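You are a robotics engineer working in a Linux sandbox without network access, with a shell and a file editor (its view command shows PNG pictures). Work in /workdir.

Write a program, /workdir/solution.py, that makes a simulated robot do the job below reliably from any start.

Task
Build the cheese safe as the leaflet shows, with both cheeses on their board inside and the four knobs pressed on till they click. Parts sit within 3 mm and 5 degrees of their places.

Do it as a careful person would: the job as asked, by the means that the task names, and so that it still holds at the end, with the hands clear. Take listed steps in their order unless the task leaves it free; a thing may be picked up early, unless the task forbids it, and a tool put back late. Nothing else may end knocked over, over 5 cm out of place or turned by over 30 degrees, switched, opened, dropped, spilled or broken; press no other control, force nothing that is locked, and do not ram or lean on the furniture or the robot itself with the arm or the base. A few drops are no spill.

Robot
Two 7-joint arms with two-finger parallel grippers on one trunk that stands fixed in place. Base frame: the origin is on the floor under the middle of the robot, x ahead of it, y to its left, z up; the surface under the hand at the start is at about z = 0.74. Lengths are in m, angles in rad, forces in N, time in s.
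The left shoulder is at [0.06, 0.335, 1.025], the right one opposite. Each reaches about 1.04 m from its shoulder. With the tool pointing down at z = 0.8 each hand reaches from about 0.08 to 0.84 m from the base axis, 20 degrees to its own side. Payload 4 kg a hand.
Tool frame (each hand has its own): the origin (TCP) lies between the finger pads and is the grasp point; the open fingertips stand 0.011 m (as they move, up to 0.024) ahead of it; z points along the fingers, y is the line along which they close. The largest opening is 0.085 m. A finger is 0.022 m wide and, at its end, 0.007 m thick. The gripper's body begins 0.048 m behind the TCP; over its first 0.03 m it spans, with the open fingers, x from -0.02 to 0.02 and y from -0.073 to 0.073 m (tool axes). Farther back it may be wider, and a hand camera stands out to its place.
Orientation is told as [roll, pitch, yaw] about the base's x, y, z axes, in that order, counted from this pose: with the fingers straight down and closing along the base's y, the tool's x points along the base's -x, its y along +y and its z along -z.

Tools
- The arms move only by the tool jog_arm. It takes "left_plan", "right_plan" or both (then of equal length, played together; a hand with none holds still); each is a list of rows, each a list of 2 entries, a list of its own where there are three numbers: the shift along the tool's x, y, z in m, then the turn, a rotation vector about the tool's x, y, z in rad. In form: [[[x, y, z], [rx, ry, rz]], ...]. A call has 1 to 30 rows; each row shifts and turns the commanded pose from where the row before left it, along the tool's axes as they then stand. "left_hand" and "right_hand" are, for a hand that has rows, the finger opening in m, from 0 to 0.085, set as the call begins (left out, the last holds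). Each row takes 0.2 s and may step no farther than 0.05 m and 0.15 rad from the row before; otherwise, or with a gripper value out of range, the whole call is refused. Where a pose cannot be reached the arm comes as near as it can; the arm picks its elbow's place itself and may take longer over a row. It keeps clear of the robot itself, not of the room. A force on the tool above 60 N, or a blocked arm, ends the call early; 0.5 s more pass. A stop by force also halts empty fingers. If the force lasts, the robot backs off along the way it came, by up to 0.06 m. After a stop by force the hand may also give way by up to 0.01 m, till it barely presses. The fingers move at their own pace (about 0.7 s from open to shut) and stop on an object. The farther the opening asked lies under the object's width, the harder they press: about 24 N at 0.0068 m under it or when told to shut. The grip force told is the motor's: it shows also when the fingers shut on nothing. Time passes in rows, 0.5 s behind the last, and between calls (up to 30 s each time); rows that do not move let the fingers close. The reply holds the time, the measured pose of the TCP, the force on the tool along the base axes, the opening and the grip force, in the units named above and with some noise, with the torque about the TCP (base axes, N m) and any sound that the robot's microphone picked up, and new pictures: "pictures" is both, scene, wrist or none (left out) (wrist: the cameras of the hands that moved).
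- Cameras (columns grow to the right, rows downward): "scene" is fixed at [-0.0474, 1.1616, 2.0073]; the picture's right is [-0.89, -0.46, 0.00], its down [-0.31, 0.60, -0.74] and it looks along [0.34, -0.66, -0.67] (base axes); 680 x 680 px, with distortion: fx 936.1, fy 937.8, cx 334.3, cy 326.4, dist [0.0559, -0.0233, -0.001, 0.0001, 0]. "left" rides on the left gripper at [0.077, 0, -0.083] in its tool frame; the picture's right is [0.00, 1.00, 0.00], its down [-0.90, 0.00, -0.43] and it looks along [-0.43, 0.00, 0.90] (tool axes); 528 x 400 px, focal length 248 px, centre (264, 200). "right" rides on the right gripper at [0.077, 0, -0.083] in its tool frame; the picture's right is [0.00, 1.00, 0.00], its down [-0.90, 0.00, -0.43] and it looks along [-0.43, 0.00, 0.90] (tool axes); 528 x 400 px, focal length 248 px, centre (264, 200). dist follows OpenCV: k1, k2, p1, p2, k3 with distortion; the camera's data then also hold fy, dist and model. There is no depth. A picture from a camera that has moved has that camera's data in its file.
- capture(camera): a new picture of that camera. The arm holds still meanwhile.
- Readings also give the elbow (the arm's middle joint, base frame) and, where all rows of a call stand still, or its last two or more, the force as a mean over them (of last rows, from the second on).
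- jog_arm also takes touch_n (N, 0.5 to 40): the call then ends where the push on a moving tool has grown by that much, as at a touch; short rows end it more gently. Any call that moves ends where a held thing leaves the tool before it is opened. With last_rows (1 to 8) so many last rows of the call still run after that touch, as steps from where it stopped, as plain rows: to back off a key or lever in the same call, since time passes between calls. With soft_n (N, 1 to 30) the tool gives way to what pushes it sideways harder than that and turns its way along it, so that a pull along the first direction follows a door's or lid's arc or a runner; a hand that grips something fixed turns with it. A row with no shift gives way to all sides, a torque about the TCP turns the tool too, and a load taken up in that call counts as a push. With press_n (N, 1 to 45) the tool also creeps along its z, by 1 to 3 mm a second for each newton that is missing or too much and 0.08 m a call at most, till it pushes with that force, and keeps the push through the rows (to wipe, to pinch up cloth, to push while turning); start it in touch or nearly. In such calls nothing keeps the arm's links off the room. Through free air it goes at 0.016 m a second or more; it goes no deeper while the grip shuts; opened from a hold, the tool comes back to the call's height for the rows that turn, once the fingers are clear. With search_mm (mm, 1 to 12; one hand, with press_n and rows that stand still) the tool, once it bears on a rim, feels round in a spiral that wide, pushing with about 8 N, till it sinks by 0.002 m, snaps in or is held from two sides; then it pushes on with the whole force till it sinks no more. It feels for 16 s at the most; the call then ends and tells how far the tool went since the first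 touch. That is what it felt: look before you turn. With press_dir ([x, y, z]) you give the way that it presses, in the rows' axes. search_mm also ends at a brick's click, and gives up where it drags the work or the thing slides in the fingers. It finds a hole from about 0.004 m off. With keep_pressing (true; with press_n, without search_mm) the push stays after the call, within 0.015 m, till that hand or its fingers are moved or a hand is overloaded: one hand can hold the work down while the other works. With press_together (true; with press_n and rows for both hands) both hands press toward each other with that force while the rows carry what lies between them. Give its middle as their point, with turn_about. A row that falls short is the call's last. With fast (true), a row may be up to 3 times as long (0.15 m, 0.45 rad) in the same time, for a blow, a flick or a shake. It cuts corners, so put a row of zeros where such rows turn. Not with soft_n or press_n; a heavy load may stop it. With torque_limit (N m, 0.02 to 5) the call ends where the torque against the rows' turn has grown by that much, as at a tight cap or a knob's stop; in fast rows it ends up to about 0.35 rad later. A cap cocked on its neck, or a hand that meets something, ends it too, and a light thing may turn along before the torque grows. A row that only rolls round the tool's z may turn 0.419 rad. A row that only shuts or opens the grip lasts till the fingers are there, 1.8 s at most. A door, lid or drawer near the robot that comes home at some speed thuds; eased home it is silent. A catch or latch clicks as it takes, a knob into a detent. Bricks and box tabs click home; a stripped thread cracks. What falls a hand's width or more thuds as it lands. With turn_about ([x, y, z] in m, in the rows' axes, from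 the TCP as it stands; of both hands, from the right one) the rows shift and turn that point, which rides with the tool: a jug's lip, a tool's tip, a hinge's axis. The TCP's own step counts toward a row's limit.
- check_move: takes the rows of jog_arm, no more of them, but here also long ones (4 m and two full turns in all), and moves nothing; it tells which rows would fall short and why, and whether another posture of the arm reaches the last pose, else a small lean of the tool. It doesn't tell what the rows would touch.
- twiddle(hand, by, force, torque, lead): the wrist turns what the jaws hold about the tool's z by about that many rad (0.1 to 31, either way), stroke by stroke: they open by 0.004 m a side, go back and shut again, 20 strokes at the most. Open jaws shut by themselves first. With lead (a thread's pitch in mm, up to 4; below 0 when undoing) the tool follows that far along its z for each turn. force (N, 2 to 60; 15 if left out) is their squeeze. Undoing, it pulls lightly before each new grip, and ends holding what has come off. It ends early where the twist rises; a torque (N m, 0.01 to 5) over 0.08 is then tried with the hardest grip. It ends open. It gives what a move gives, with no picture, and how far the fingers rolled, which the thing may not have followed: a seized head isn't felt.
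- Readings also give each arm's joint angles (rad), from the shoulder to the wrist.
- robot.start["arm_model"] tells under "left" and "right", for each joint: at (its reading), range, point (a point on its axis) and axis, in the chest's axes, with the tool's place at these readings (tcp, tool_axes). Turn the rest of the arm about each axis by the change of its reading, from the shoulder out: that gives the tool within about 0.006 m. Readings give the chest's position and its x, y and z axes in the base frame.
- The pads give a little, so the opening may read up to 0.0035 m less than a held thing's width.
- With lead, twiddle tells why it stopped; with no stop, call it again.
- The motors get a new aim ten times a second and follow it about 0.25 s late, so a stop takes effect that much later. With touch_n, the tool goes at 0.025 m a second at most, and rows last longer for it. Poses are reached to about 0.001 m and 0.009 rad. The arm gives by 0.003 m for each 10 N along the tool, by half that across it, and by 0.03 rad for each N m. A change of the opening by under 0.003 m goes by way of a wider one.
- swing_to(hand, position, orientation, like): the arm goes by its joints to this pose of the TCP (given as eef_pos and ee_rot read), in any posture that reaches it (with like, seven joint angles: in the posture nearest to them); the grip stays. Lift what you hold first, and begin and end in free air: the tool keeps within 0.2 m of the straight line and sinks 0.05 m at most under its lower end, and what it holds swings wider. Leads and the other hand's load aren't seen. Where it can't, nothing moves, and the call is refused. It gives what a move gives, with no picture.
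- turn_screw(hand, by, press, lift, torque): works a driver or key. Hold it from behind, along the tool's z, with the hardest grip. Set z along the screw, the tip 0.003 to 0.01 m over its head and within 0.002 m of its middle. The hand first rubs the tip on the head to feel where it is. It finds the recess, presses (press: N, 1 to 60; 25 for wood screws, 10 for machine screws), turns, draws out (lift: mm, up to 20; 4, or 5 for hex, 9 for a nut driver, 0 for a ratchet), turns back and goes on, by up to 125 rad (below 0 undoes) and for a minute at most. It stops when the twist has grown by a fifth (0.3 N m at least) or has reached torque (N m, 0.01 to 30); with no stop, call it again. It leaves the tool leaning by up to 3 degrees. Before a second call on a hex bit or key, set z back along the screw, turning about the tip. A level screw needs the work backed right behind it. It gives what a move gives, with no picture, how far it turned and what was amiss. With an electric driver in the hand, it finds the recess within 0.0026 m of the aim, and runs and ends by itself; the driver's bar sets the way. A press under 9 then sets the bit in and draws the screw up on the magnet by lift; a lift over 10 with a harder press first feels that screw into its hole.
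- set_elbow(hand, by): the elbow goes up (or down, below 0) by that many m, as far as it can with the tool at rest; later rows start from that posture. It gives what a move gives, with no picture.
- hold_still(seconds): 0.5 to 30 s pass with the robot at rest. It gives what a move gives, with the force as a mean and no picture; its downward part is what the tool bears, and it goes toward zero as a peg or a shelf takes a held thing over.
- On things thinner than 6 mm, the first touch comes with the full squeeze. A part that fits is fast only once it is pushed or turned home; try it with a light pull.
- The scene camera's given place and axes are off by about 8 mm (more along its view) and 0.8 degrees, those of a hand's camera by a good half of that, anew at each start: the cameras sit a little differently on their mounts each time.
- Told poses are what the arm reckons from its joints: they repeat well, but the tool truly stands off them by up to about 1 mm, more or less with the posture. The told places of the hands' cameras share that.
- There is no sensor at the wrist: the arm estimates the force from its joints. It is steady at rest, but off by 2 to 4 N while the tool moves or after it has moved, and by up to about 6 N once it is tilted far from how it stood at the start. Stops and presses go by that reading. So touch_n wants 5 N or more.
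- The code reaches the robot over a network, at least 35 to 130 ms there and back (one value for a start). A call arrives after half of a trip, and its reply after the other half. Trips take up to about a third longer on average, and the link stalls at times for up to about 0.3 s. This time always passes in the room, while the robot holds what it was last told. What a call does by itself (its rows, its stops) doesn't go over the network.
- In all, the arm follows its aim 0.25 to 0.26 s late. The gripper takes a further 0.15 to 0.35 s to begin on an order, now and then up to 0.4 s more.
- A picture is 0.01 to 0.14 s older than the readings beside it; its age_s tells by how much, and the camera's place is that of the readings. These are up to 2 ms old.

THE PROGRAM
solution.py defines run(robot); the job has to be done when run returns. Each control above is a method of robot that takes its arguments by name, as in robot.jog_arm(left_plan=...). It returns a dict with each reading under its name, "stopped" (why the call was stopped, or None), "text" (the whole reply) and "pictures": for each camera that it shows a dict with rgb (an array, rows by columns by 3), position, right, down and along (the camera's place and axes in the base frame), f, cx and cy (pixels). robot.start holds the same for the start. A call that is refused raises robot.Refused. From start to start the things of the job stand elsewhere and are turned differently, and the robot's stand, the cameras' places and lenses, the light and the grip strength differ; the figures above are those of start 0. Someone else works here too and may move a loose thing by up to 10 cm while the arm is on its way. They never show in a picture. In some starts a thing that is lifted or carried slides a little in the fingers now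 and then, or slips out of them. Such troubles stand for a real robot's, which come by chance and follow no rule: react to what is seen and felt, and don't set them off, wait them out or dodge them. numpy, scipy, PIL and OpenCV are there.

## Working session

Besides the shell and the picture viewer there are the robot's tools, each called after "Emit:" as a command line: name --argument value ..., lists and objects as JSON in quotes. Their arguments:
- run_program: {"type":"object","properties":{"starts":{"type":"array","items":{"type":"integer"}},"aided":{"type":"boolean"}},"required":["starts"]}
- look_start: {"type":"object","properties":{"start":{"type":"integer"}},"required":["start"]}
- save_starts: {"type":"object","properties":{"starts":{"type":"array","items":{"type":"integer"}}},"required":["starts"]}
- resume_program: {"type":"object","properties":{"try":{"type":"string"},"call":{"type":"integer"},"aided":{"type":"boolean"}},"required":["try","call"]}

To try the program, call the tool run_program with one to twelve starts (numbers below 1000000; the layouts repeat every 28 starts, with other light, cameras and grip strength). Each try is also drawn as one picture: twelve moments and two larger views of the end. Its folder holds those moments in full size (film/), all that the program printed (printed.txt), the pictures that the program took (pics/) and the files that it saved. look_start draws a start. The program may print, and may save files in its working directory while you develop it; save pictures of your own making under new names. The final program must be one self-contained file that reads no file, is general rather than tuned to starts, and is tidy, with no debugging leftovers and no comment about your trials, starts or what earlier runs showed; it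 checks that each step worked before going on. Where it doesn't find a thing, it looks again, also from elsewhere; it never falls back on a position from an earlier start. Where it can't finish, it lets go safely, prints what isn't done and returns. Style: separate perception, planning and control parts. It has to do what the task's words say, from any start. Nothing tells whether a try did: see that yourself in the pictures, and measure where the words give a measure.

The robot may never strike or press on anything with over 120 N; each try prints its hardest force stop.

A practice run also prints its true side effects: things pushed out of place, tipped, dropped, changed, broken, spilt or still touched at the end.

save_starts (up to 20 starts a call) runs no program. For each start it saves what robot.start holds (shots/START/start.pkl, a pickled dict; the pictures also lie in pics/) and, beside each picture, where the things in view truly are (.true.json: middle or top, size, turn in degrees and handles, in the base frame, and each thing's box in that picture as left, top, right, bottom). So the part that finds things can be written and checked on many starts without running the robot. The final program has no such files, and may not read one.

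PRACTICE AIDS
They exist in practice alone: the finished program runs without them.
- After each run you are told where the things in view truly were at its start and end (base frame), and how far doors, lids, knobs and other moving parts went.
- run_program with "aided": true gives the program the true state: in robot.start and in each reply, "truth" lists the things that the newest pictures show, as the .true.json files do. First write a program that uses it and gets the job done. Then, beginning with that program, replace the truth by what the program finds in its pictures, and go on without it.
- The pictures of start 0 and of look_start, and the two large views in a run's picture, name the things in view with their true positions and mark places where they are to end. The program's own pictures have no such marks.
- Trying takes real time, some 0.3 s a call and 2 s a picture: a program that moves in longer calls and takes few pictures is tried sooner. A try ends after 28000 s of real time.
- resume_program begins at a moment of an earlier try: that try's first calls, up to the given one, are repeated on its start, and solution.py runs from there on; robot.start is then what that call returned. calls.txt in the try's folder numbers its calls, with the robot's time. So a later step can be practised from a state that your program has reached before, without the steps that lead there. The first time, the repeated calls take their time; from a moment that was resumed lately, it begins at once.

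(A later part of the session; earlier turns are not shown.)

```bash
cd /workdir; cat dev/src/45_planner.py
```

```text
@dataclass(eq=False)
class Grip:
    """Where the point between the pads sits in a thing's frame, and how wide the thing is there.

    A pinch takes a panel's rail from the flat side, with one fingertip down on the gauze; outward is
    the way along the tool's y to the other finger. For other grips it is zero.
    """
    pads: np.ndarray
    width: float
    opening: float
    cost: float = 0.0
    outward: int = 0

    @cached_property
    def tool(self):
        return self.pads @ inverse(pads_in_tool(self.width))

    @cached_property
    def onset(self):
        """Where the tool is brought with open fingers; for a pinch just off the panel, with the outer finger ahead."""
        if not self.outward:
            return self.tool
        return turned(self.tool @ pose(-6 * MM * Z), self.outward * 7 * DEG * self.tool[:3, 0], apply(self.pads, 4 * MM * Z))


def pads_in_tool(width):
    return pose((fingertip(width) - 10 * MM) * Z)


@dataclass(eq=False)
class Handling:
    """How a kind of part is gripped and how deep it goes into its seat; the measures are in mm."""
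    name: str
    heights: tuple
    widths: tuple
    spare: float
    depth: float
    steepest: float = 60
    lean: float = 0

    def spread(self, heights, pitches, back=0.0, frame=np.eye(4)):
        """Grips at headings all round a part; the later heights and the pitches that hide its foot cost more."""
        grips = []
        for (index, width), pitch, height in itertools.product(enumerate(self.widths), pitches, heights):
            pads = hand_pose(height * MM * Z, 2 * np.pi * index / len(self.widths), pitch * DEG) @ pose(-back * MM * Z)
            cost = max(pitch - self.steepest, 0) / 20 + 0.2 * heights.index(height) + back / 20
            grips.append(Grip(frame @ pads, width * MM, (width + self.spare) * MM, cost))
        return grips

    @cached_property
    def grips(self):
        """The grips by which the part goes into its seat."""
        return self.spread(self.heights, range(-40, 61, 5))

    @cached_property
    def rescues(self):
        """The grips by which it is taken up after a fall; those for posts and panels leave the top to the other hand."""
        shape = PARTS[self.name]
        if shape is POST:
            plain = replace(self, steepest=180)
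            return [grip for back in (0, 3) for grip in plain.spread((42, 32), np.r_[-130:-45:10, 50:135:10], back)]
        if "panel" not in self.name:
            return self.spread(self.heights, range(-40, 66, 5), 4.5) + self.grips
        length, grips = shape.size[0], []
        rails = [(np.array([x, 0, 6 * MM]), -Z) for x in (0, -0.25 * length, 0.25 * length)]
        rails += [(np.array([side * (length / 2 - 6 * MM), 0, 25 * MM]), side * X) for side in (-1, 1)]
        for index, (point, out) in enumerate(rails):
            for face, way in itertools.product((Y, -Y), (1, -1)):
                across = np.c_[np.cross(way * out, face), way * out, face]
                grips.append(Grip(pose(point - 9 * MM * face, across), 12 * MM, 18 * MM, 0.8 + 0.15 * min(index, 3), way))
            for way, pitch, deep in itertools.product((1, -1), (-25, 0, 25), (6, 0)):
                edgeways = np.c_[np.cross(way * Y, -out), way * Y, -out] @ turn(pitch * DEG * Y)
                grips.append(Grip(pose(point - deep * MM * out, edgeways), 6 * MM, 22 * MM, 0.2 * (deep == 0)))
        return grips


HANDLING = {handling.name: handling for handling in (
    Handling("board", heights=(22, 26), widths=(44, 14) * 2, spare=24, depth=5),
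    Handling("cheese", heights=(13.5, 17), widths=(44.5,) * 24, spare=22, depth=0),
    Handling("post", heights=(78, 88), widths=(22,) * 4, spare=14, depth=TENON, steepest=15),
    Handling("short panel", heights=(68, 80), widths=(6, 6), spare=16, depth=90, steepest=5, lean=13 * DEG),
    Handling("long panel", heights=(68, 80), widths=(6, 6), spare=16, depth=90, steepest=5, lean=13 * DEG),
    Handling("roof", heights=(25, 32), widths=(32,) * 24, spare=24, depth=21),
    Handling("knob", heights=(14, 18), widths=(23,) * 24, spare=22, depth=12))}


@dataclass(eq=False)
class Seat:
    """A place for a part: its pose on the carrier (or on the table), and the seats whose parts guide it there."""
    name: str
    carrier: Thing
    offset: np.ndarray
    guides: tuple = ()
    part: Thing = None
    done: bool = False
    clicked: bool = False

    @property
    def drawn(self):
        """The pose for the part, as the leaflet draws it."""
        return self.carrier.pose @ self.offset if self.carrier else self.offset

    @property
    def goal(self):
        """The pose for the part, after where its guides really stand."""
        goal, guides = self.drawn, [guide for guide in self.guides if guide.part]
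        if not guides:
            return goal
        tops = [guide.part.shape.size[2] * Z for guide in guides]
        meant = np.array([apply(guide.drawn, top) @ (1, 1j, 0) for guide, top in zip(guides, tops)])
        found = np.array([apply(guide.part.pose, top) @ (1, 1j, 0) for guide, top in zip(guides, tops)])
        yaw = np.angle(np.vdot(meant - meant.mean(), found - found.mean()))
        shift = found.mean() - meant.mean()
        return shifted(turned(goal, yaw * Z, goal[:3, 3]), (shift.real, shift.imag, 0))

    @property
    def spins(self):
        """The turns about the upright with which the part may sit here."""
        ways = PARTS[self.name].symmetry if self.carrier else 0
        ways = 4 if self.carrier and self.carrier.shape is POST_RACK else ways
        return np.linspace(0, 2 * np.pi, ways or 24, endpoint=False)

    def spun(self, spin):
        goal = self.goal
        return turned(goal, spin * Z, apply(goal, PARTS[self.name].centre))

    @property
    def depth(self):
        """How far the part goes in."""
        if not self.carrier:
            return 0
        return (HANDLING[self.name].depth if self.carrier.shape is BASE else TENON) * MM

    @property
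    def hover(self):
        """How far above its goal the part is clear of all that it has to pass."""
        return self.depth + (29 if self.guides and "panel" in self.name else 15) * MM

    def holds(self, part, distance=2.5 * MM, angle=4 * DEG):
        """Whether a part is in this place."""
        error, shape = inverse(self.goal) @ part.pose, part.shape
        twisted = abs(wrapped(shape.symmetry * yaw_of(error))) / max(shape.symmetry, 1)
        return np.linalg.norm(apply(error, shape.centre) - shape.centre) < distance and max(tilt_of(error), twisted) < angle


def leaflet_seats(base):
    """The seats in the order of the leaflet's steps; within a step, the farthest comes first."""
    def seat(name, x, y, z, yaw=0.0, guides=()):
        return Seat(name, base, upright(x * MM, y * MM, z * MM, yaw), tuple(guides))

    def panel(name, index):
        ends = posts[index - 1], posts[index]
        return seat(name, *(CORNERS[index - 1] + CORNERS[index]) / 2, BASE_TOP, (index + 1) * np.pi / 2, ends)

    eaves = BASE_TOP - TENON + POST_TOP
    board = [seat("board", 0, 0, BASE_TOP)]
    cheeses = [seat("cheese", x, 0, BASE_TOP + 8, guides=board) for x in (-34, 34)]
    posts = [seat("post", *at, BASE_TOP - TENON, index * np.pi / 2) for index, at in enumerate(CORNERS)]
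    knobs = [seat("knob", *at, eaves + PLATE, guides=[post]) for at, post in zip(CORNERS, posts)]
    steps = [board, cheeses, posts, [panel("short panel", 0), panel("short panel", 2)],
             [panel("long panel", 1), panel("long panel", 3)], [seat("roof", 0, 0, eaves, guides=posts)], knobs]
    return [seat for step in steps for seat in sorted(step, key=lambda seat: -seat.drawn[0, 3])]


@dataclass
class Pick:
    """Which arm takes which thing by which grip."""
    cost: float
    arm: "Arm"
    thing: Thing
    grip: Grip


@dataclass
class Transfer(Pick):
    """A pick and the seat that it leads to; with a giver, the other arm hands the thing over at the meeting pose."""
    seat: Seat
    spin: float
    giver: Pick = None
    meeting: np.ndarray = None


class Load(NamedTuple):
    """A thing in the hand, its pose in the tool frame, the grip that was meant, and its pose before it was taken."""
    thing: Thing
    hold: np.ndarray
    grip: Grip
    origin: np.ndarray

    @property
    def actual(self):
        """The grip as it is now."""
        return replace(self.grip, pads=inverse(self.hold) @ pads_in_tool(self.grip.width), outward=0)


class Relief:
    """How high the table and the things on it stand, on a grid; the things are widened by a margin."""

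    CELL = 5 * MM
    CORNER = np.array([-0.5, -1.5])

    def __init__(self, floor, points, margin):
        heights = np.full((400, 600), floor)
        np.maximum.at(heights, self.cells(points), points[:, 2])
        reach = 2 * round(margin / self.CELL) + 1
        self.heights = cv2.dilate(heights, cv2.getStructuringElement(cv2.MORPH_ELLIPSE, (reach, reach)))

    def cells(self, points):
        return tuple(np.clip(((points[:, :2] - self.CORNER) / self.CELL).astype(int), 0, (399, 599)).T)

    def depth(self, points):
        """How far the points have to rise to be above it all."""
        return np.max(self.heights[self.cells(points)] - points[:, 2])


class Paths:
    """Finds ways for the hands among the things on the bench."""

    CLEAR = 20 * MM
    SAG = 20 * MM

    def __init__(self, bench):
        self.bench = bench

    def points(self, *without):
        return np.vstack([thing.skin for thing in self.bench.besides(*without)])

    def relief(self, *without):
        return Relief(self.bench.height, self.points(*without), self.CLEAR)

    def route(self, linkage, angles, start, end, opening, load=None):
        """A path that crosses just over all things on the way, and one that comes down from there to the end; or None.

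        A load is kept low, so that it doesn't fall far, but with room under it to slide in the fingers.
        """
        relief, body, lowest = self.relief(load and load.thing), hand_points(opening), 0
        if not load and gap(start, end)[0] > 0.1:
            lowest = max(start[2, 3], end[2, 3], self.points(*self.bench.named("leaflet"))[:, 2].max() + 0.05)

        def height(tool):
            eased = linkage.eased(tool)
            sunk = relief.depth(apply(eased @ load.hold, load.thing.shape.skin)) + self.SAG if load else -np.inf
            return max(tool[2, 3] + max(relief.depth(apply(eased, body)), sunk) + self.CLEAR, lowest)

        least = yaw_of(end @ inverse(start))
        for spin in (least, least - np.copysign(2 * np.pi, least)):
            unspun = turned(end, -spin * Z, end[:3, 3])
            count = int(max(gap(start, end)[0] / (0.019 if load else 0.04), (abs(spin) + gap(start, unspun)[1]) / 0.13)) + 1
            across = [between(start, unspun, share) for share in np.linspace(0, 1, count + 1)]
            across = [turned(tool, spin * Z * index / count, tool[:3, 3]) for index, tool in enumerate(across)]
            heights = ndimage.maximum_filter1d([height(tool) for tool in across], 3)
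            heights[[0, -1]] = np.maximum(heights[[0, -1]], (start[2, 3], end[2, 3]))
            heights = np.max(heights - 0.025 * np.abs(np.subtract.outer(*[np.arange(count + 1)] * 2)), axis=1)
            across = [shifted(tool, (z - tool[2, 3]) * Z) for tool, z in zip(across, heights)]
            over, down = ([linkage.eased(tool) for tool in stepped(leg, 0.04, 0.14)] for leg in ([start, *across], [across[-1], end]))
            if linkage.follows(over + down, angles):
                return over, down
        return None

    def lookouts(self, arms, point):
        """Poses from which a hand camera shows the table round a point from several sides, each with its arm."""
        relief, found = self.relief(), []
        for heading in np.array([0, 115, -115]) * DEG:
            tool = hand_pose((*point[:2], self.bench.height + 0.2), heading) @ pose(0.05 * X)
            arm = min(arms, key=lambda arm: np.linalg.norm(arm.linkage.stretch(tool)))
            tool = shifted(tool, max(relief.depth(apply(arm.linkage.eased(tool), hand_points(0.085))) + 0.05, 0) * Z)
            if arm.linkage.posture(arm.linkage.eased(tool)) is not None:
                found.append((arm, arm.linkage.eased(tool)))
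        return sorted(found, key=lambda lookout: lookout[0].outward)

    def watchpost(self, watcher, worker, point):
        """A pose from which one arm's camera shows the flat side of what the other holds, about a point; or None."""
        relief, bones, best, merit = self.relief(), worker.linkage.bones(worker.angles), None, 0
        for heading, pitch in itertools.product(range(-165, 181, 15), (55, 40)):
            tool = hand_pose(point, heading * DEG, pitch * DEG) @ pose(-0.22 * Z)
            facing, angles = abs(tool[:3, 2] @ worker.tool[:3, 1]), watcher.linkage.posture(tool)
            if angles is not None and facing > 0.35 and relief.depth(apply(tool, hand_points(0.085))) < -0.04:
                apart = cdist(watcher.linkage.bones(angles), bones).min()
                if apart > 0.2 and facing + 4 * min(apart, 0.26) > merit:
                    best, merit = tool, facing + 4 * min(apart, 0.26)
        return best


class Planner(Paths):
    """Chooses arms, grips and the places by way of which a part gets to its seat."""

    DRAW = 25 * MM
    REACH_IN = 90 * MM

    def strain(self, linkage, tools, rise, lean=0.0):
        """How awkward each of some poses is, coming straight down by rise; endless where it is out of reach."""
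        stretch = linkage.stretch(tools)
        over = np.maximum(np.linalg.norm(stretch, axis=-1), np.linalg.norm(stretch + rise * Z, axis=-1)) - linkage.REACH
        wrist = wrapped(np.arctan2(tools[..., 1, 0], tools[..., 0, 0]) - linkage.bearing(tools))
        tilt = np.arccos(np.clip(-tools[..., 2, 2], -1, 1))
        cost = tilt ** 2 + 0.01 * wrist ** 2 + 3 * np.maximum(over + 0.015, 0) + 15 * np.maximum(over, 0)
        possible = (over <= lean * linkage.WRIST) & (tilt < 66 * DEG) & (np.abs(tools[..., 2, 1]) < 0.8)
        return np.where(possible, cost + 2 * tools[..., 2, 1] ** 2, np.inf)

    def taking(self, arm, thing, grips):
        """The strain of taking a thing by each of some grips."""
        tools = thing.pose @ np.array([grip.tool for grip in grips])
        return self.strain(arm.linkage, tools, self.DRAW, HANDLING[thing.name].lean) + [grip.cost for grip in grips]

    def setting(self, arm, seat, grips, hover):
        """The strain of filling a seat, for each of its spins and each of some grips."""
        places = np.array([seat.spun(spin) for spin in seat.spins])
        return self.strain(arm.linkage, places[:, None] @ np.array([grip.tool for grip in grips]), hover)

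    def crowding(self, arm, thing, place, grip, rise, holder):
        """A cost for how near the hand comes to things on its way down to a grip; endless where it can't go."""
        linkage, tool, boxes = arm.linkage, place @ grip.onset, hand_boxes(grip.opening)
        tools = [linkage.eased(shifted(tool, up * lane(tool))) for up in (0, 0.012, 0.025, 0.05, 0.08, 0.12, 0.17)]
        corners = np.vstack([box_corners(box) for box in (*boxes, *finger_boxes(grip.width)[:2])])
        if apply(tools[0], corners)[:, 2].min() < self.bench.height + MM:
            return np.inf
        close = np.vstack([apply(place, thing.shape.skin), *([holder.skin] if holder else [])])
        others, room = self.points(thing, holder), 12 * MM
        for index, frame in enumerate(map(inverse, tools)):
            room = box_distance(boxes, apply(frame, others), room)
            if room < 2 * MM or index < 3 and box_distance(boxes, apply(frame, close), 2 * MM) < MM:
                return np.inf
        if linkage.posture(tools[0]) is None or linkage.posture(linkage.eased(shifted(tool, rise * Z))) is None:
            return np.inf
        return (12 * MM - room) ** 2 * 4e3

    def transfer(self, arms, things, seat, grips, hover=None):
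        """The easiest way for one arm to bring one of the things, which are alike, to a seat; None if there is none."""
        hover, options, known, best = seat.hover if hover is None else hover, [], {}, None
        for arm, thing in itertools.product(arms, things):
            costs = self.setting(arm, seat, grips, hover) + self.taking(arm, thing, grips)
            options += [Transfer(costs[row, column], arm, thing, grips[column], seat, spin)
                        for row, spin in enumerate(seat.spins) for column in np.flatnonzero(np.isfinite(costs[row]))]

        def crowding(option, place, rise, holder):
            key = option.arm, option.thing, tuple((place @ option.grip.tool)[:3].round(3).ravel() + 0)
            if key not in known:
                known[key] = self.crowding(option.arm, option.thing, place, option.grip, rise, holder)
            return known[key]

        for option in sorted(options, key=lambda option: option.cost):
            if best and option.cost > best.cost - 0.02:
                break
            option.cost += crowding(option, option.thing.pose, self.DRAW, option.thing.holder)
            if np.isfinite(option.cost):
                option.cost += crowding(option, seat.spun(option.spin), hover, seat.carrier)
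            if option.cost < (best.cost if best else np.inf):
                best = option
        return best

    def allows(self, plan, grip):
        """Whether a transfer can be carried through with another grip."""
        seat, place = plan.seat, plan.seat.spun(plan.spin)
        strain = self.strain(plan.arm.linkage, place @ grip.tool, seat.hover)
        return np.isfinite(strain + self.crowding(plan.arm, plan.thing, place, grip, seat.hover, seat.carrier))

    def picks(self, arm, thing, grips):
        """The easiest few ways for an arm to take a thing up."""
        costs = self.taking(arm, thing, grips)
        picks = (Pick(costs[index] + self.crowding(arm, thing, thing.pose, grips[index], self.DRAW, thing.holder),
                      arm, thing, grips[index]) for index in np.argsort(costs) if np.isfinite(costs[index]))
        return easiest(picks)

    def placings(self, arm, thing, seat, grips):
        """The easiest few ways for an arm that has a thing in its hand to put it into a seat."""
        costs, spins = self.setting(arm, seat, grips, seat.hover) + [grip.cost for grip in grips], seat.spins
        cells = [cell for cell in zip(*np.unravel_index(np.argsort(costs, axis=None), costs.shape)) if np.isfinite(costs[cell])]
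        return easiest(Transfer(costs[row, at] + self.crowding(arm, thing, seat.spun(spins[row]), grips[at], seat.hover, seat.carrier),
                                arm, thing, grips[at], seat, spins[row]) for row, at in cells)

    def meeting(self, giver, taker):
        """A pose in free air, as low as may be, at which one hand can take a thing from the other; or None."""
        left, right = (pick.grip.tool for pick in sorted((giver, taker), key=lambda pick: -pick.arm.outward))
        coming = [taker.grip.tool @ pose(-back * Z) for back in np.linspace(0, self.REACH_IN, 4)]
        for tool in coming:
            fingers = apply(inverse(giver.grip.tool) @ tool, hand_points(taker.grip.opening))
            if box_distance(hand_boxes(giver.grip.opening), fingers) < 12 * MM:
                return None
        ahead, across = unit(left[:3, 2] + right[:3, 2]), unit(left[:3, 2] - right[:3, 2])
        own = pose((left[:3, 3] + right[:3, 3]) / 2, np.c_[np.cross(across, ahead), across, ahead])
        hands = [(giver.arm, giver.grip.tool), (taker.arm, coming[0]), (taker.arm, coming[-1])]
        body = np.vstack([giver.thing.shape.skin, *[apply(tool, hand_points(0.04)) for _, tool in hands]])
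        relief, options = self.relief(giver.thing), []
        for x, y, heading, lean in itertools.product((0.45, 0.53, 0.61), (-0.12, 0, 0.12), (0, -0.4, 0.4), (0.2, 0.6, 1.0)):
            place = hand_pose((x, y, 1), heading, lean) @ inverse(own)
            place = shifted(place, (relief.depth(apply(place, body)) + 0.05) * Z)
            strain = sum(np.linalg.norm(arm.linkage.stretch(place @ tool)) for arm, tool in hands)
            options.append((place[2, 3] + 0.05 * abs(heading) + 0.1 * abs(strain - 1.5), place))
        for _, place in sorted(options, key=lambda option: option[0]):
            postures = [arm.linkage.posture(place @ tool) for arm, tool in hands]
            if all(angles is not None and abs(angles[5]) < 1.85 and abs(angles[6]) < 2.6 for angles in postures):
                return place
        return None

    def handover(self, arms, thing, seat):
        """The easiest way for one arm to take a thing up and for the other to bring it to a seat; or None."""
        handling, pairs = HANDLING[thing.name], []
        for giver, taker in itertools.permutations(arms):
            picks = self.picks(giver, thing, handling.rescues)
            pairs += itertools.product(picks, self.placings(taker, thing, seat, handling.grips) if picks else ())
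        for pick, placing in sorted(pairs, key=lambda pair: pair[0].cost + pair[1].cost):
            if (meeting := self.meeting(pick, placing)) is not None:
                return replace(placing, cost=pick.cost + placing.cost, giver=pick, meeting=meeting)
        return None

    def rack_seats(self, thing):
        """The free places for a part in its rack."""
        racks = {rack.name: rack for rack in self.bench.things}
        seats = [Seat(part.name, racks[part.holder.name], part.pose) for group in kit(0) for part in group[1:]]
        return [seat for seat in seats if seat.name == thing.name
                and not any(seat.holds(other, 15 * MM, np.pi) for other in self.bench.besides(thing) if other.name == thing.name)]

    def table_seats(self, thing, attitude):
        """Some handy places on the table with room round them, for a thing that is turned like that."""
        shape, radius = thing.shape, np.linalg.norm(thing.shape.size) / 2
        spots = np.array(list(itertools.product(np.arange(0.35, 0.85, 0.02), np.arange(-0.6, 0.6, 0.02))))
        room = np.minimum(cKDTree(self.points(thing)[:, :2]).query(spots)[0], list(map(self.bench.margin, spots))) - radius
        costs = np.where(room > 10 * MM, np.linalg.norm(spots - (0.5, 0), axis=1) - 5 * np.minimum(room, 0.05), np.inf)
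        resting = pose(rotation=attitude[:3, :3]) @ pose(-shape.centre)
        height, seats = self.bench.height - apply(resting, shape.skin)[:, 2].min(), []
        while len(seats) < 6 and np.isfinite(costs.min()):
            spot = spots[costs.argmin()]
            seats.append(Seat(thing.name, None, shifted(resting, (*spot, height))))
            costs[np.linalg.norm(spots - spot, axis=1) < 0.1] = np.inf
        return seats

    def stowage(self, arm, load):
        """How to put the thing in the hand aside; None if there is no room."""
        thing, slender = load.thing, load.thing.shape is POST or "panel" in load.thing.name
        standing = self.rack_seats(thing) if slender else self.table_seats(thing, np.eye(4))
        for seats in (standing, self.table_seats(thing, load.origin)):
            placings = [placing for seat in seats for placing in self.placings(arm, thing, seat, [load.actual])]
            if placings:
                return min(placings, key=lambda placing: placing.cost)
        return None

    def first_move(self, arms, thing, seat, relays=2):
        """How to begin bringing a thing to a seat, if need be by way of its rack, the other hand or the table; or None."""
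        handling, racked = HANDLING[thing.name], self.rack_seats(thing)
        if tilt_of(thing.pose) < 30 * DEG and (plan := self.transfer(arms, [thing], seat, handling.grips)):
            return plan
        if thing.holder or not any(self.picks(arm, thing, handling.rescues) for arm in arms):
            return None
        for target in [seat, *racked] if racked else ():
            if plan := self.handover(arms, thing, target):
                return plan
        for attitude, rest in [(np.eye(4), 0)] * (relays > 0 and not racked) + [(thing.pose, 1)] * (relays > 1 and thing.fallen):
            for spare in self.table_seats(thing, attitude):
                if plan := self.transfer(arms, [thing], spare, handling.rescues):
                    with thing.supposed(spare.spun(plan.spin)):
                        if self.first_move(arms, thing, seat, rest):
                            return plan
        return None

    def rescue(self, arms, thing, seat):
        """The first move for a thing that lies about, whichever way up it is best regarded; or None."""
        plans = []
        for label in (thing.pose, thing.pose @ thing.shape.flip)[:1 + (thing.shape.reversible and thing.fallen)]:
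            with thing.supposed(label):
                if plan := self.first_move(arms, thing, seat):
                    plans.append((plan.cost + 2 * (plan.seat is not seat) + tilt_of(plan.seat.goal), label, plan))
        _, thing.pose, plan = min(plans, key=lambda entry: entry[0], default=(0, thing.pose, None))
        return plan

    def shifts(self, carrier, longest):
        """The shifts by which a thing can slide over the table without meeting another, the shortest first."""
        points = self.points(*self.bench.family(carrier))

        def leeway(shift):
            place = shifted(carrier.pose, shift)
            corners = apply(place, box_corners(carrier.shape.boxes[0]))
            return min(box_distance(carrier.shape.boxes, apply(inverse(place), points)), *map(self.bench.margin, corners))

        least = min(12 * MM, leeway(0 * X) - MM)
        directions = [turn(angle * DEG * Z) @ X for angle in range(0, 360, 15)]
        for length in np.linspace(0, longest, round(longest / 0.01) + 1)[1:]:
            directions = [direction for direction in directions if leeway(length * direction) > least]
            yield from (length * direction for direction in directions)

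    def base_shift(self, arms, base, seats):
        """How to slide the base so that the arms can fill all the seats; no shift where they can as it stands."""
        tools = [np.array([seat.spun(spin) for spin in seat.spins])[:, None]
                 @ np.array([grip.tool for grip in HANDLING[seat.name].grips]) for seat in seats]

        def hardest(shift):
            return max(min(self.strain(arm.linkage, pose(shift) @ poses, seat.hover).min() for arm in arms)
                       for seat, poses in zip(seats, tools))

        if hardest(0 * X) < 0.45:
            return 0 * X
        nearer = [shift for shift in self.shifts(base, 0.16) if shift[0] < 0]
        return min([0 * X, *nearer], key=lambda shift: min(hardest(shift), 9) + 2 * np.linalg.norm(shift))

    def way_clearing(self, arms, things, seat, racks):
        """A rack and a small shift of it after which one of the things can be brought to the seat; or None."""
        best, cost = None, np.inf
        for rack in racks:
            if min(np.linalg.norm(thing.centre - rack.centre) for thing in things) > 0.3:
                continue
            for shift in [shift for shift in self.shifts(rack, 0.044) if np.linalg.norm(shift) > 0.04]:
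                self.bench.move(rack, pose(shift))
                transfer = self.transfer(arms, things, seat, HANDLING[seat.name].grips)
                self.bench.move(rack, pose(-shift))
                if transfer and transfer.cost < cost:
                    best, cost = (rack, shift), transfer.cost
        return best


def easiest(options, count=10):
    """The first few options that are possible at all, by their cost."""
    possible = (option for option in options if np.isfinite(option.cost))
    return sorted(itertools.islice(possible, count), key=lambda option: option.cost)
```

```bash
cd /workdir; cat dev/src/60_job.py
```

```text
# ======================================================================================
# The job
# ======================================================================================

class Worker:
    """Both arms at the bench: getting about, and finding things."""

    SURVEYS = ((((0.62, 0.06, 1.12), 0, 25), ((0.66, 0.02, 1.04), -90, 10),
                ((0.62, -0.04, 1.02), 90, 10), ((0.56, -0.12, 1.02), -140, 0)),
               (((0.56, 0.22, 1.06), -20, 15), ((0.68, -0.1, 1.04), 10, 20),
                ((0.5, 0.05, 1.04), 140, 0), ((0.46, -0.05, 1.04), -60, 5)))

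    def __init__(self, robot):
        self.arms = [Arm(robot, "left"), Arm(robot, "right")]
        self.arm, self.helper = self.arms
        self.bench = Bench()
        self.planner = Planner(self.bench)
        self.load = None
        self.watched = None

    @property
    def free_air(self):
        """The height from which on a hand may swing."""
        return self.bench.height + (0.33 if self.load else 0.25)

    def rise(self, arm, height):
        if height - arm.aim[2, 3] > 5 * MM:
            arm.lift(height - arm.aim[2, 3], rest=0)

    def park(self, arm):
        place = hand_pose((0.36, arm.outward * 0.56, 1.08), arm.outward * 0.6)
        if gap(arm.tool, place)[0] > 0.02:
            self.rise(arm, self.bench.height + 0.25)
            arm.swing(place)

    def use(self, arm):
        """Makes room for one arm by parking the other."""
        self.arm, self.helper = self.arms if arm is self.arms[0] else self.arms[::-1]
        self.watched = None
        self.park(self.helper)

    def carry(self):
        """Brings the model of the held thing along with the hand, if it is still there."""
        if self.load:
            thing, hold, grip, _ = self.load
            thing.pose = self.arm.tool @ hold
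            if not self.arm.holds(grip.width):
                self.load = None
                raise Mishap(f"the {thing.name} fell out of the fingers", thing)

    def move(self, *path, **options):
        """Follows a path on which nothing should be met."""
        arrived = self.arm.follow(*path, **options)
        self.carry()
        if not arrived:
            raise Mishap(f"the {self.arm.side} arm was stopped on its way")

    def cross(self, end, opening=None, look=False):
        """Goes over all things till the hand is above a pose; gives the rest of the way down."""
        arm = self.arm
        route = self.planner.route(arm.linkage, arm.angles, arm.aim, end, round(opening or arm.opening, 3), self.load)
        if route is None or not self.load and abs(arm.angles[2]) > 0.35:
            above = shifted(end, max(self.free_air - end[2, 3], 0) * Z)
            self.rise(arm, self.free_air)
            self.carry()
            arm.swing(arm.linkage.eased(above))
            route = [], [arm.linkage.eased(tool) for tool in stepped([above, end], 0.04, 1)]
        self.move(*route[0], opening=opening, pace=0.033 if self.load else 0.048, look=look)
        return route[1]

    def travel(self, end, opening=None):
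        """Goes over all things to a pose, feeling its way down, and looks from there."""
        self.move(*self.cross(end, opening), touch_n=12, look=True)

    def overview(self, survey):
        """Pictures of the whole table, from both hands."""
        views = []
        for arm, middle in zip(self.arms, (0.15, -0.3)):
            self.use(arm)
            self.rise(arm, self.free_air)
            for (x, y, z), heading, pitch in survey:
                arm.swing(hand_pose((x, middle + arm.outward * y, z), arm.outward * heading * DEG, pitch * DEG))
                views.append(arm.look())
        return views

    def survey(self, study):
        """Has a method of the bench study the whole table, from more sides if it misses something."""
        views = []
        for survey in self.SURVEYS:
            views += self.overview(survey)
            missing = study(views)
            if not missing:
                return
        raise Mishap("not found: " + ", ".join(missing))

    def look_round(self, thing):
        """Studies the table round a thing from several sides."""
        views = []
        for arm, lookout in self.planner.lookouts(self.arms, thing.centre):
            with suppress(Mishap):
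                self.use(arm)
                self.travel(lookout, 0.085)
                views.append(arm.view)
        if views:
            self.bench.review(views, 0.15)

    def search(self, thing):
        """Looks for a thing that has been moved or dropped: from round about, and else all over the table."""
        before = thing.centre
        self.look_round(thing)
        if thing.astray:
            self.survey(self.bench.review)
        if thing.fallen and np.linalg.norm((thing.centre - before)[:2]) > 0.08:
            thing.astray = True
            self.look_round(thing)
            thing.astray = False

    def see(self, thing):
        """Updates a thing, and what it stands in, from the last view, in which it has to be about where it was."""
        if thing.holder:
            self.see(thing.holder)
        found = self.bench.track(thing, [self.arm.view])
        if found.bad:
            raise Mishap(f"the {thing.name} isn't where it was", thing)
        thing.astray = False
        return found

    def watch(self, seat):
        """Has the other arm look at a seat from the side."""
        if seat.carrier and not self.watched:
            point = apply(seat.goal, PARTS[seat.name].centre) + 0.75 * seat.hover * Z
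            if (post := self.planner.watchpost(self.helper, self.arm, point)) is not None:
                self.helper.swing(post)
                self.watched = seat.carrier

    def views(self):
        """The last view, and one from the arm that watches, made to agree with it on where the carrier stands."""
        if self.watched:
            side = self.helper.look()
            found = self.bench.discord(self.watched, side)
            if found.good:
                side.told = inverse(found.change) @ side.told
                return [self.arm.view, side]
        return [self.arm.view]


class Handler(Worker):
    """Takes things up and puts them into seats."""

    def reach(self, pick):
        """Brings the open fingers round a thing."""
        arm, thing, grip = pick.arm, pick.thing, pick.grip
        way = lane(thing.pose @ grip.onset)

        def grasp(rise=0.0):
            return arm.linkage.eased(shifted(thing.pose @ grip.onset, rise * way))

        def check(leeway):
            planned = grasp()
            self.see(thing)
            if gap(planned, grasp())[0] > leeway:
                raise Mishap(f"the {thing.name} has been moved")

        above = np.max((thing.skin - (thing.pose @ grip.pads)[:3, 3]) @ way) + 35 * MM
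        self.use(arm)
        self.travel(grasp(above), grip.opening)
        check(12 * MM)
        arm.follow(grasp(above - 20 * MM), rest=0)
        if arm.follow(grasp(), touch_n=10, look=True):
            check(4 * MM)
            if gap(arm.tool, grasp())[0] > 1.5 * MM:
                arm.follow(arm.corrected(grasp()))
        elif not thing.fallen or gap(arm.tool, grasp())[0] > 4 * MM:
            arm.follow(shifted(arm.aim, above * way))
            raise Mishap(f"the hand met something at the {thing.name}", thing)
        else:
            arm.follow(shifted(arm.aim, 1.5 * MM * way))

    def gripped(self, pick):
        """The load of a hand that has just shut: the pads have centred the thing and turned it square to them."""
        error = inverse(pick.arm.tool) @ pick.thing.pose @ pick.grip.tool
        error = pose(error[:3, 3] * (X + Z), turn(turn_vector(error[:3, :3]) * Y))
        return Load(pick.thing, error @ inverse(pick.grip.tool), pick.grip, pick.thing.pose)

    def take(self, pick):
        """Grips a thing and draws it out of its place."""
        arm, thing, grip = pick.arm, pick.thing, pick.grip
        self.reach(pick)
        if grip.outward:
            arm.follow(arm.aim @ pose(12 * MM * Z), touch_n=5, rest=3)
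        if thing.shape is CHEESE:
            arm.grip_gently(grip.width)
        else:
            arm.shut()
        if not arm.holds(grip.width):
            arm.open(grip.opening)
            arm.follow(arm.linkage.eased(shifted(arm.aim, 0.05 * lane(arm.aim))))
            raise Mishap(f"the fingers missed the {thing.name}", thing)
        load = self.gripped(pick)
        arm.follow(arm.linkage.eased(shifted(arm.aim, Planner.DRAW * lane(arm.aim))), pace=0.008, rest=2)
        if not arm.holds(grip.width):
            raise Mishap(f"the {thing.name} slipped out", thing)
        thing.holder, self.load = None, load

    def see_load(self):
        """Measures how the thing sits in the hand."""
        self.carry()
        thing, _, grip, _ = self.load
        pads = self.arm.tool @ pads_in_tool(grip.width)
        if self.bench.track_held(thing, self.views(), pads, rolls=thing.shape is KNOB or grip.outward).bad:
            raise Mishap(f"the {thing.name} isn't to be made out in the hand")
        self.load = self.load._replace(hold=inverse(self.arm.tool) @ thing.pose)

    def hand_over(self, plan):
        """Passes the held thing to the other hand."""
        giver, taker, thing = self.arm, plan.arm, plan.thing
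        self.travel(plan.meeting @ inverse(self.load.hold))
        self.see_load()
        self.move(plan.meeting @ inverse(self.load.hold), pace=0.01)
        taker.swing(thing.pose @ plan.grip.tool @ pose(-Planner.REACH_IN * Z))
        for back in (65 * MM, 0):
            arrived = taker.follow(thing.pose @ plan.grip.tool @ pose(-back * Z), opening=plan.grip.opening, touch_n=7, look=True)
            if (found := self.bench.discord(thing, taker.view)).good:
                thing.pose = found.change @ thing.pose
        if arrived:
            taker.shut()
        if not (arrived and taker.holds(plan.grip.width)):
            taker.open(plan.grip.opening)
            taker.follow(taker.aim @ pose(-Planner.REACH_IN * Z))
            raise Mishap(f"the {thing.name} couldn't be handed over")
        self.load = self.gripped(plan)._replace(origin=self.load.origin)
        giver.open(plan.giver.grip.opening)
        giver.follow(giver.aim @ pose(-Planner.REACH_IN * Z), pace=0.015)
        self.use(taker)

    def above(self, plan, rise, skew):
        """The tool's pose for the held thing that far above its goal, turned by skew about the end that is in view."""
        tool = shifted(plan.seat.spun(plan.spin) @ inverse(self.load.hold), rise * Z)
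        return turned(tool, skew * Z, apply(tool, 0.05 * X))

    def see_seat(self, seat):
        if seat.carrier:
            self.see(seat.carrier)
        for guide in seat.guides:
            self.bench.track_guide(guide.part, guide.drawn, self.arm.view)

    def line_up(self, plan, skew):
        """Brings the held thing down to just above the mouth of its seat, measuring both on the way."""
        arm, seat, skin = self.arm, plan.seat, plan.thing.shape.skin
        for rise in (seat.hover, seat.depth + 3 * MM):
            target = self.above(plan, rise, skew)
            sink = plan.thing.skin[:, 2].min() - apply(target @ self.load.hold, skin)[:, 2].min()
            self.move(arm.linkage.eased(shifted(target, max(sink, 0) * Z)), target, touch_n=8, look=True)
            if seat.name != "roof":
                self.see_seat(seat)
            self.see_load()
        target, foot = self.above(plan, seat.depth + 3 * MM, skew), apply(self.load.hold, skin[skin[:, 2] < 5 * MM])
        for _ in range(3):
            astray = np.linalg.norm((apply(arm.tool, foot) - apply(target, foot))[:, :2], axis=1).max()
            if astray < 0.8 * MM and gap(arm.tool, target)[1] < 0.012:
                break
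            arm.follow(between(arm.aim, arm.corrected(target), 0.7))

    def still_up(self, seat):
        """How far the held thing is above its goal."""
        self.carry()
        return self.load.thing.centre[2] - apply(seat.goal, self.load.thing.shape.centre)[2]

    def push(self, seat, force):
        """Lowers the held thing till it bears; tells how far it then is above its goal."""
        self.arm.follow(shifted(self.arm.aim, -(self.still_up(seat) + 6 * MM) * Z), touch_n=force, rest=2)
        return self.still_up(seat)

    def enter_grooves(self):
        """Lowers a panel a little way, and checks that no corner has caught on a post and swung it in the fingers."""
        hold = self.load.hold
        free = self.arm.follow(shifted(self.arm.aim, -12 * MM * Z), touch_n=7, look=True)
        self.see_load()
        if not free or gap(hold, self.load.hold)[1] > 0.03:
            raise Mishap(f"the {self.load.thing.name} caught on a post")

    def lower(self, seat):
        """Lowers the held thing into its seat, till it is felt to be all the way in."""
        arm, heard = self.arm, len(self.arm.sounds)
        if not seat.depth:
            arm.follow(shifted(arm.aim, -self.still_up(seat) * Z), touch_n=6)
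        elif seat.name == "knob":
            for force in (7, 10):
                if "snap" not in arm.sounds[heard:]:
                    self.push(seat, force)
        else:
            grooved = seat.guides and "panel" in seat.name
            if grooved:
                self.enter_grooves()
            if self.push(seat, 7) > max(seat.depth / 2, 3 * MM) and not grooved:
                arm.press(12, search_mm=4)
            if self.still_up(seat) > 3 * MM:
                self.push(seat, 10)
            if self.watched:
                arm.look()
                self.see_load()
        if self.still_up(seat) > (6 if seat.name == "knob" else 3.5) * MM and "snap" not in arm.sounds[heard:]:
            raise Mishap(f"the {seat.name} doesn't go in")

    def try_seat(self, plan, skew):
        """Carries the held thing over its seat and puts it in; tells whether the grip, as it has become, allows that."""
        seat = plan.seat
        self.cross(self.above(plan, seat.hover, skew), look=True)
        if skew or "panel" in seat.name:
            self.watch(seat)
        self.carry()
        if seat.name != "roof":
            self.see_seat(seat)
        self.see_load()
        slid = np.greater(gap(self.load.actual.pads, plan.grip.pads), (3 * MM, 3 * DEG)).any()
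        if slid and not self.planner.allows(plan, self.load.actual):
            return False
        self.line_up(plan, skew)
        self.lower(seat)
        return True

    def insert(self, plan):
        """Brings the held thing into a seat and lets go of it."""
        thing, seat = plan.thing, plan.seat
        self.use(plan.arm)
        for skew in (0, 0.008, -0.008):
            try:
                if not self.try_seat(plan, skew):
                    break
                thing.pose, thing.holder, seat.part = seat.spun(plan.spin), seat.carrier, thing
                thing.fallen = thing.astray = tilt_of(thing.pose) > 0.2
                return self.let_go(plan)
            except Mishap as mishap:
                if not self.load:
                    raise
                print(f"{mishap}; trying again")
                self.arm.lift(max(seat.hover - self.still_up(seat), 5 * MM), pace=0.01)
                self.carry()
                if seat.carrier and seat.carrier.astray:
                    self.arm.lift(0.06, look=True)
                    self.carry()
                    self.bench.relocate(seat.carrier, [self.arm.view], 0.13)
                    seat.carrier.astray = False
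        raise Mishap(f"the {seat.name} can't be put in")

    def let_go(self, pick):
        """Opens the fingers, draws them off the thing and looks at it."""
        self.arm.open(pick.grip.opening)
        self.load = None
        self.arm.lift(pick.thing.skin[:, 2].max() - self.arm.tool[2, 3] + 58 * MM, look=True)

    def put_away(self):
        """Puts the held thing into its rack or on the table, or at least sets it down without a fall."""
        thing, _, grip, _ = self.load
        with suppress(Mishap):
            if plan := self.planner.stowage(self.arm, self.load):
                self.insert(plan)
        thing.astray = True
        if self.load:
            self.arm.lift(self.bench.height - thing.skin[:, 2].min(), touch_n=6)
            self.carry()
            self.let_go(Pick(0, self.arm, thing, grip))

    def bring(self, plan):
        """Carries a transfer through; the hands are empty afterwards, come what may."""
        try:
            self.take(plan.giver or plan)
            plan.seat.part = None
            if plan.giver:
                self.hand_over(plan)
            self.insert(plan)
        finally:
            if self.load:
                self.put_away()

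    def slide(self, carrier, shift):
        """Slides the base or a rack over the table by a part that sits in it."""
        back, plans = inverse(carrier.pose), []
        for part in self.bench.family(carrier)[1:]:
            if part.shape.symmetry:
                there = Seat(part.name, carrier, back @ shifted(part.pose, shift))
                plans.append(self.planner.transfer(self.arms, [part], there, HANDLING[part.name].grips, 0))
        plan = min(filter(None, plans), key=lambda plan: plan.cost, default=None)
        if plan is None:
            raise Mishap(f"the {carrier.name} can't be shifted")
        self.reach(plan)
        self.arm.shut()
        goal, rest = carrier.pose[:3, 3] + shift, shift
        for _ in range(3):
            self.arm.follow(shifted(self.arm.aim, rest), pace=0.005, look=True)
            self.bench.move(carrier, pose(rest))
            self.bench.track(carrier, [self.arm.view])
            rest = (goal - carrier.pose[:3, 3]) @ unit(shift) * unit(shift)
            if rest @ unit(shift) < 2 * MM:
                break
        self.arm.follow(shifted(self.arm.aim, -3 * MM * unit(shift)))
        self.let_go(plan)
        self.see(plan.thing)


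class Builder(Handler):
    """Takes the leaflet's steps one by one, looking before and after each."""

    TRIES = 9

    def __init__(self, robot):
        super().__init__(robot)
        self.seats = []
        self.shifted_racks = []

    @property
    def open_seats(self):
        return [seat for seat in self.seats if not seat.done]

    def loose_parts(self, name):
        return [thing for thing in self.bench.named(name) if all(seat.part is not thing for seat in self.seats)]

    def bring_nearer(self, base):
        """Slides the base nearer, by the board in it, if the arms can't reach all seats; tells whether it did."""
        shift = self.planner.base_shift(self.arms, base, self.open_seats) if self.seats[0].done else 0 * X
        if shift.any():
            self.slide(base, shift)
        return shift.any()

    def clear_way(self, seat, parts):
        """Slides a rack a little aside where it bars the way to a part."""
        racks = [rack for rack in self.bench.named("post rack", "panel rack") if rack not in self.shifted_racks]
        clearing = self.planner.way_clearing(self.arms, parts, seat, racks)
        if clearing is None:
            raise Mishap(f"no {seat.name} can be brought to its place")
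        self.shifted_racks.append(clearing[0])
        self.slide(*clearing)

    def choose(self, seat):
        """Plans the next move for a seat: with the part that is in it already, a fallen one, or any loose one."""
        parts = [seat.part] if seat.part else self.loose_parts(seat.name)
        fallen, standing = [part for part in parts if part.fallen], [part for part in parts if not part.fallen]

        def rescue(things):
            return next(filter(None, (self.planner.rescue(self.arms, thing, seat) for thing in things)), None)

        while not (plan := rescue(fallen) or self.planner.transfer(self.arms, standing, seat, HANDLING[seat.name].grips)):
            if not self.bring_nearer(seat.carrier):
                if plan := rescue(standing):
                    break
                self.clear_way(seat, parts)
        return plan

    def clicked(self, seat, sounds):
        """Whether a knob is fast, by what was heard meanwhile; a pop that isn't its own puts the other knobs in doubt."""
        fast = seat.clicked
        for sound in sounds:
            if sound == "pop" and not fast:
                for other in self.seats:
                    other.done &= other.name != "knob"
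            fast = {"snap": True, "pop": False}.get(sound, fast)
        return fast

    def fill(self, seat):
        """Brings a part into a seat, or a step nearer to it, and checks how it sits."""
        if seat is self.seats[1]:
            self.bring_nearer(seat.carrier)
        plan = self.choose(seat)
        if plan.seat.name == "roof" and plan.seat is seat and not seat.part:
            self.use(plan.arm)
            self.travel(shifted(seat.spun(plan.spin) @ plan.grip.tool, 24 * MM * Z), plan.grip.opening)
            self.see_seat(seat)
        plan.arm.sounds.clear()
        try:
            self.bring(plan)
        finally:
            seat.clicked = seat.name == "knob" and self.clicked(seat, plan.arm.sounds)
        found = self.bench.track(plan.thing, self.views())
        if not (found.good and found.support > (0.5 if seat.name == "cheese" else 0.6) and plan.seat.holds(plan.thing)):
            raise Mishap(f"the {seat.name} needs a closer look", plan.thing)
        if plan.seat is seat:
            if seat.name == "knob" and not seat.clicked:
                raise Mishap("the knob didn't click")
            seat.done = True

    def take_stock(self):
        """Notes which seats hold their parts, after things have been found anew."""
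        for seat in self.seats:
            if seat.part and not seat.holds(seat.part, 15 * MM, 30 * DEG):
                seat.part, seat.clicked = None, False
            for part in self.loose_parts(seat.name):
                if not seat.part and seat.holds(part, 15 * MM, 30 * DEG):
                    seat.part = part
            if seat.part:
                seat.part.holder, seat.part.fallen = seat.carrier, False
            seat.done = bool(seat.part and seat.holds(seat.part) and (seat.clicked or seat.name != "knob"))

    def build(self):
        self.survey(self.bench.discover)
        self.seats, tries = leaflet_seats(self.bench.named("base")[0]), Counter()
        while self.open_seats:
            seat = self.open_seats[0]
            tries[seat] += 1
            if tries[seat] > self.TRIES:
                raise Mishap(f"giving up on a {seat.name}")
            try:
                self.fill(seat)
            except Mishap as mishap:
                print(f"{mishap}; looking again")
                for thing in self.bench.things:
                    if thing.astray:
                        self.search(thing)
                if tries[seat] in (4, 7):
                    self.survey(self.bench.review)
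                self.take_stock()


def run(robot):
    builder = Builder(robot)
    try:
        builder.build()
    except Mishap as mishap:
        print(mishap)
    for arm in (builder.helper, builder.arm):
        with suppress(Mishap):
            builder.park(arm)
    left = [seat.name for seat in builder.open_seats] if builder.seats else list(PARTS)
    print("not in place: " + ", ".join(left) if left else "the cheese safe is built")
```

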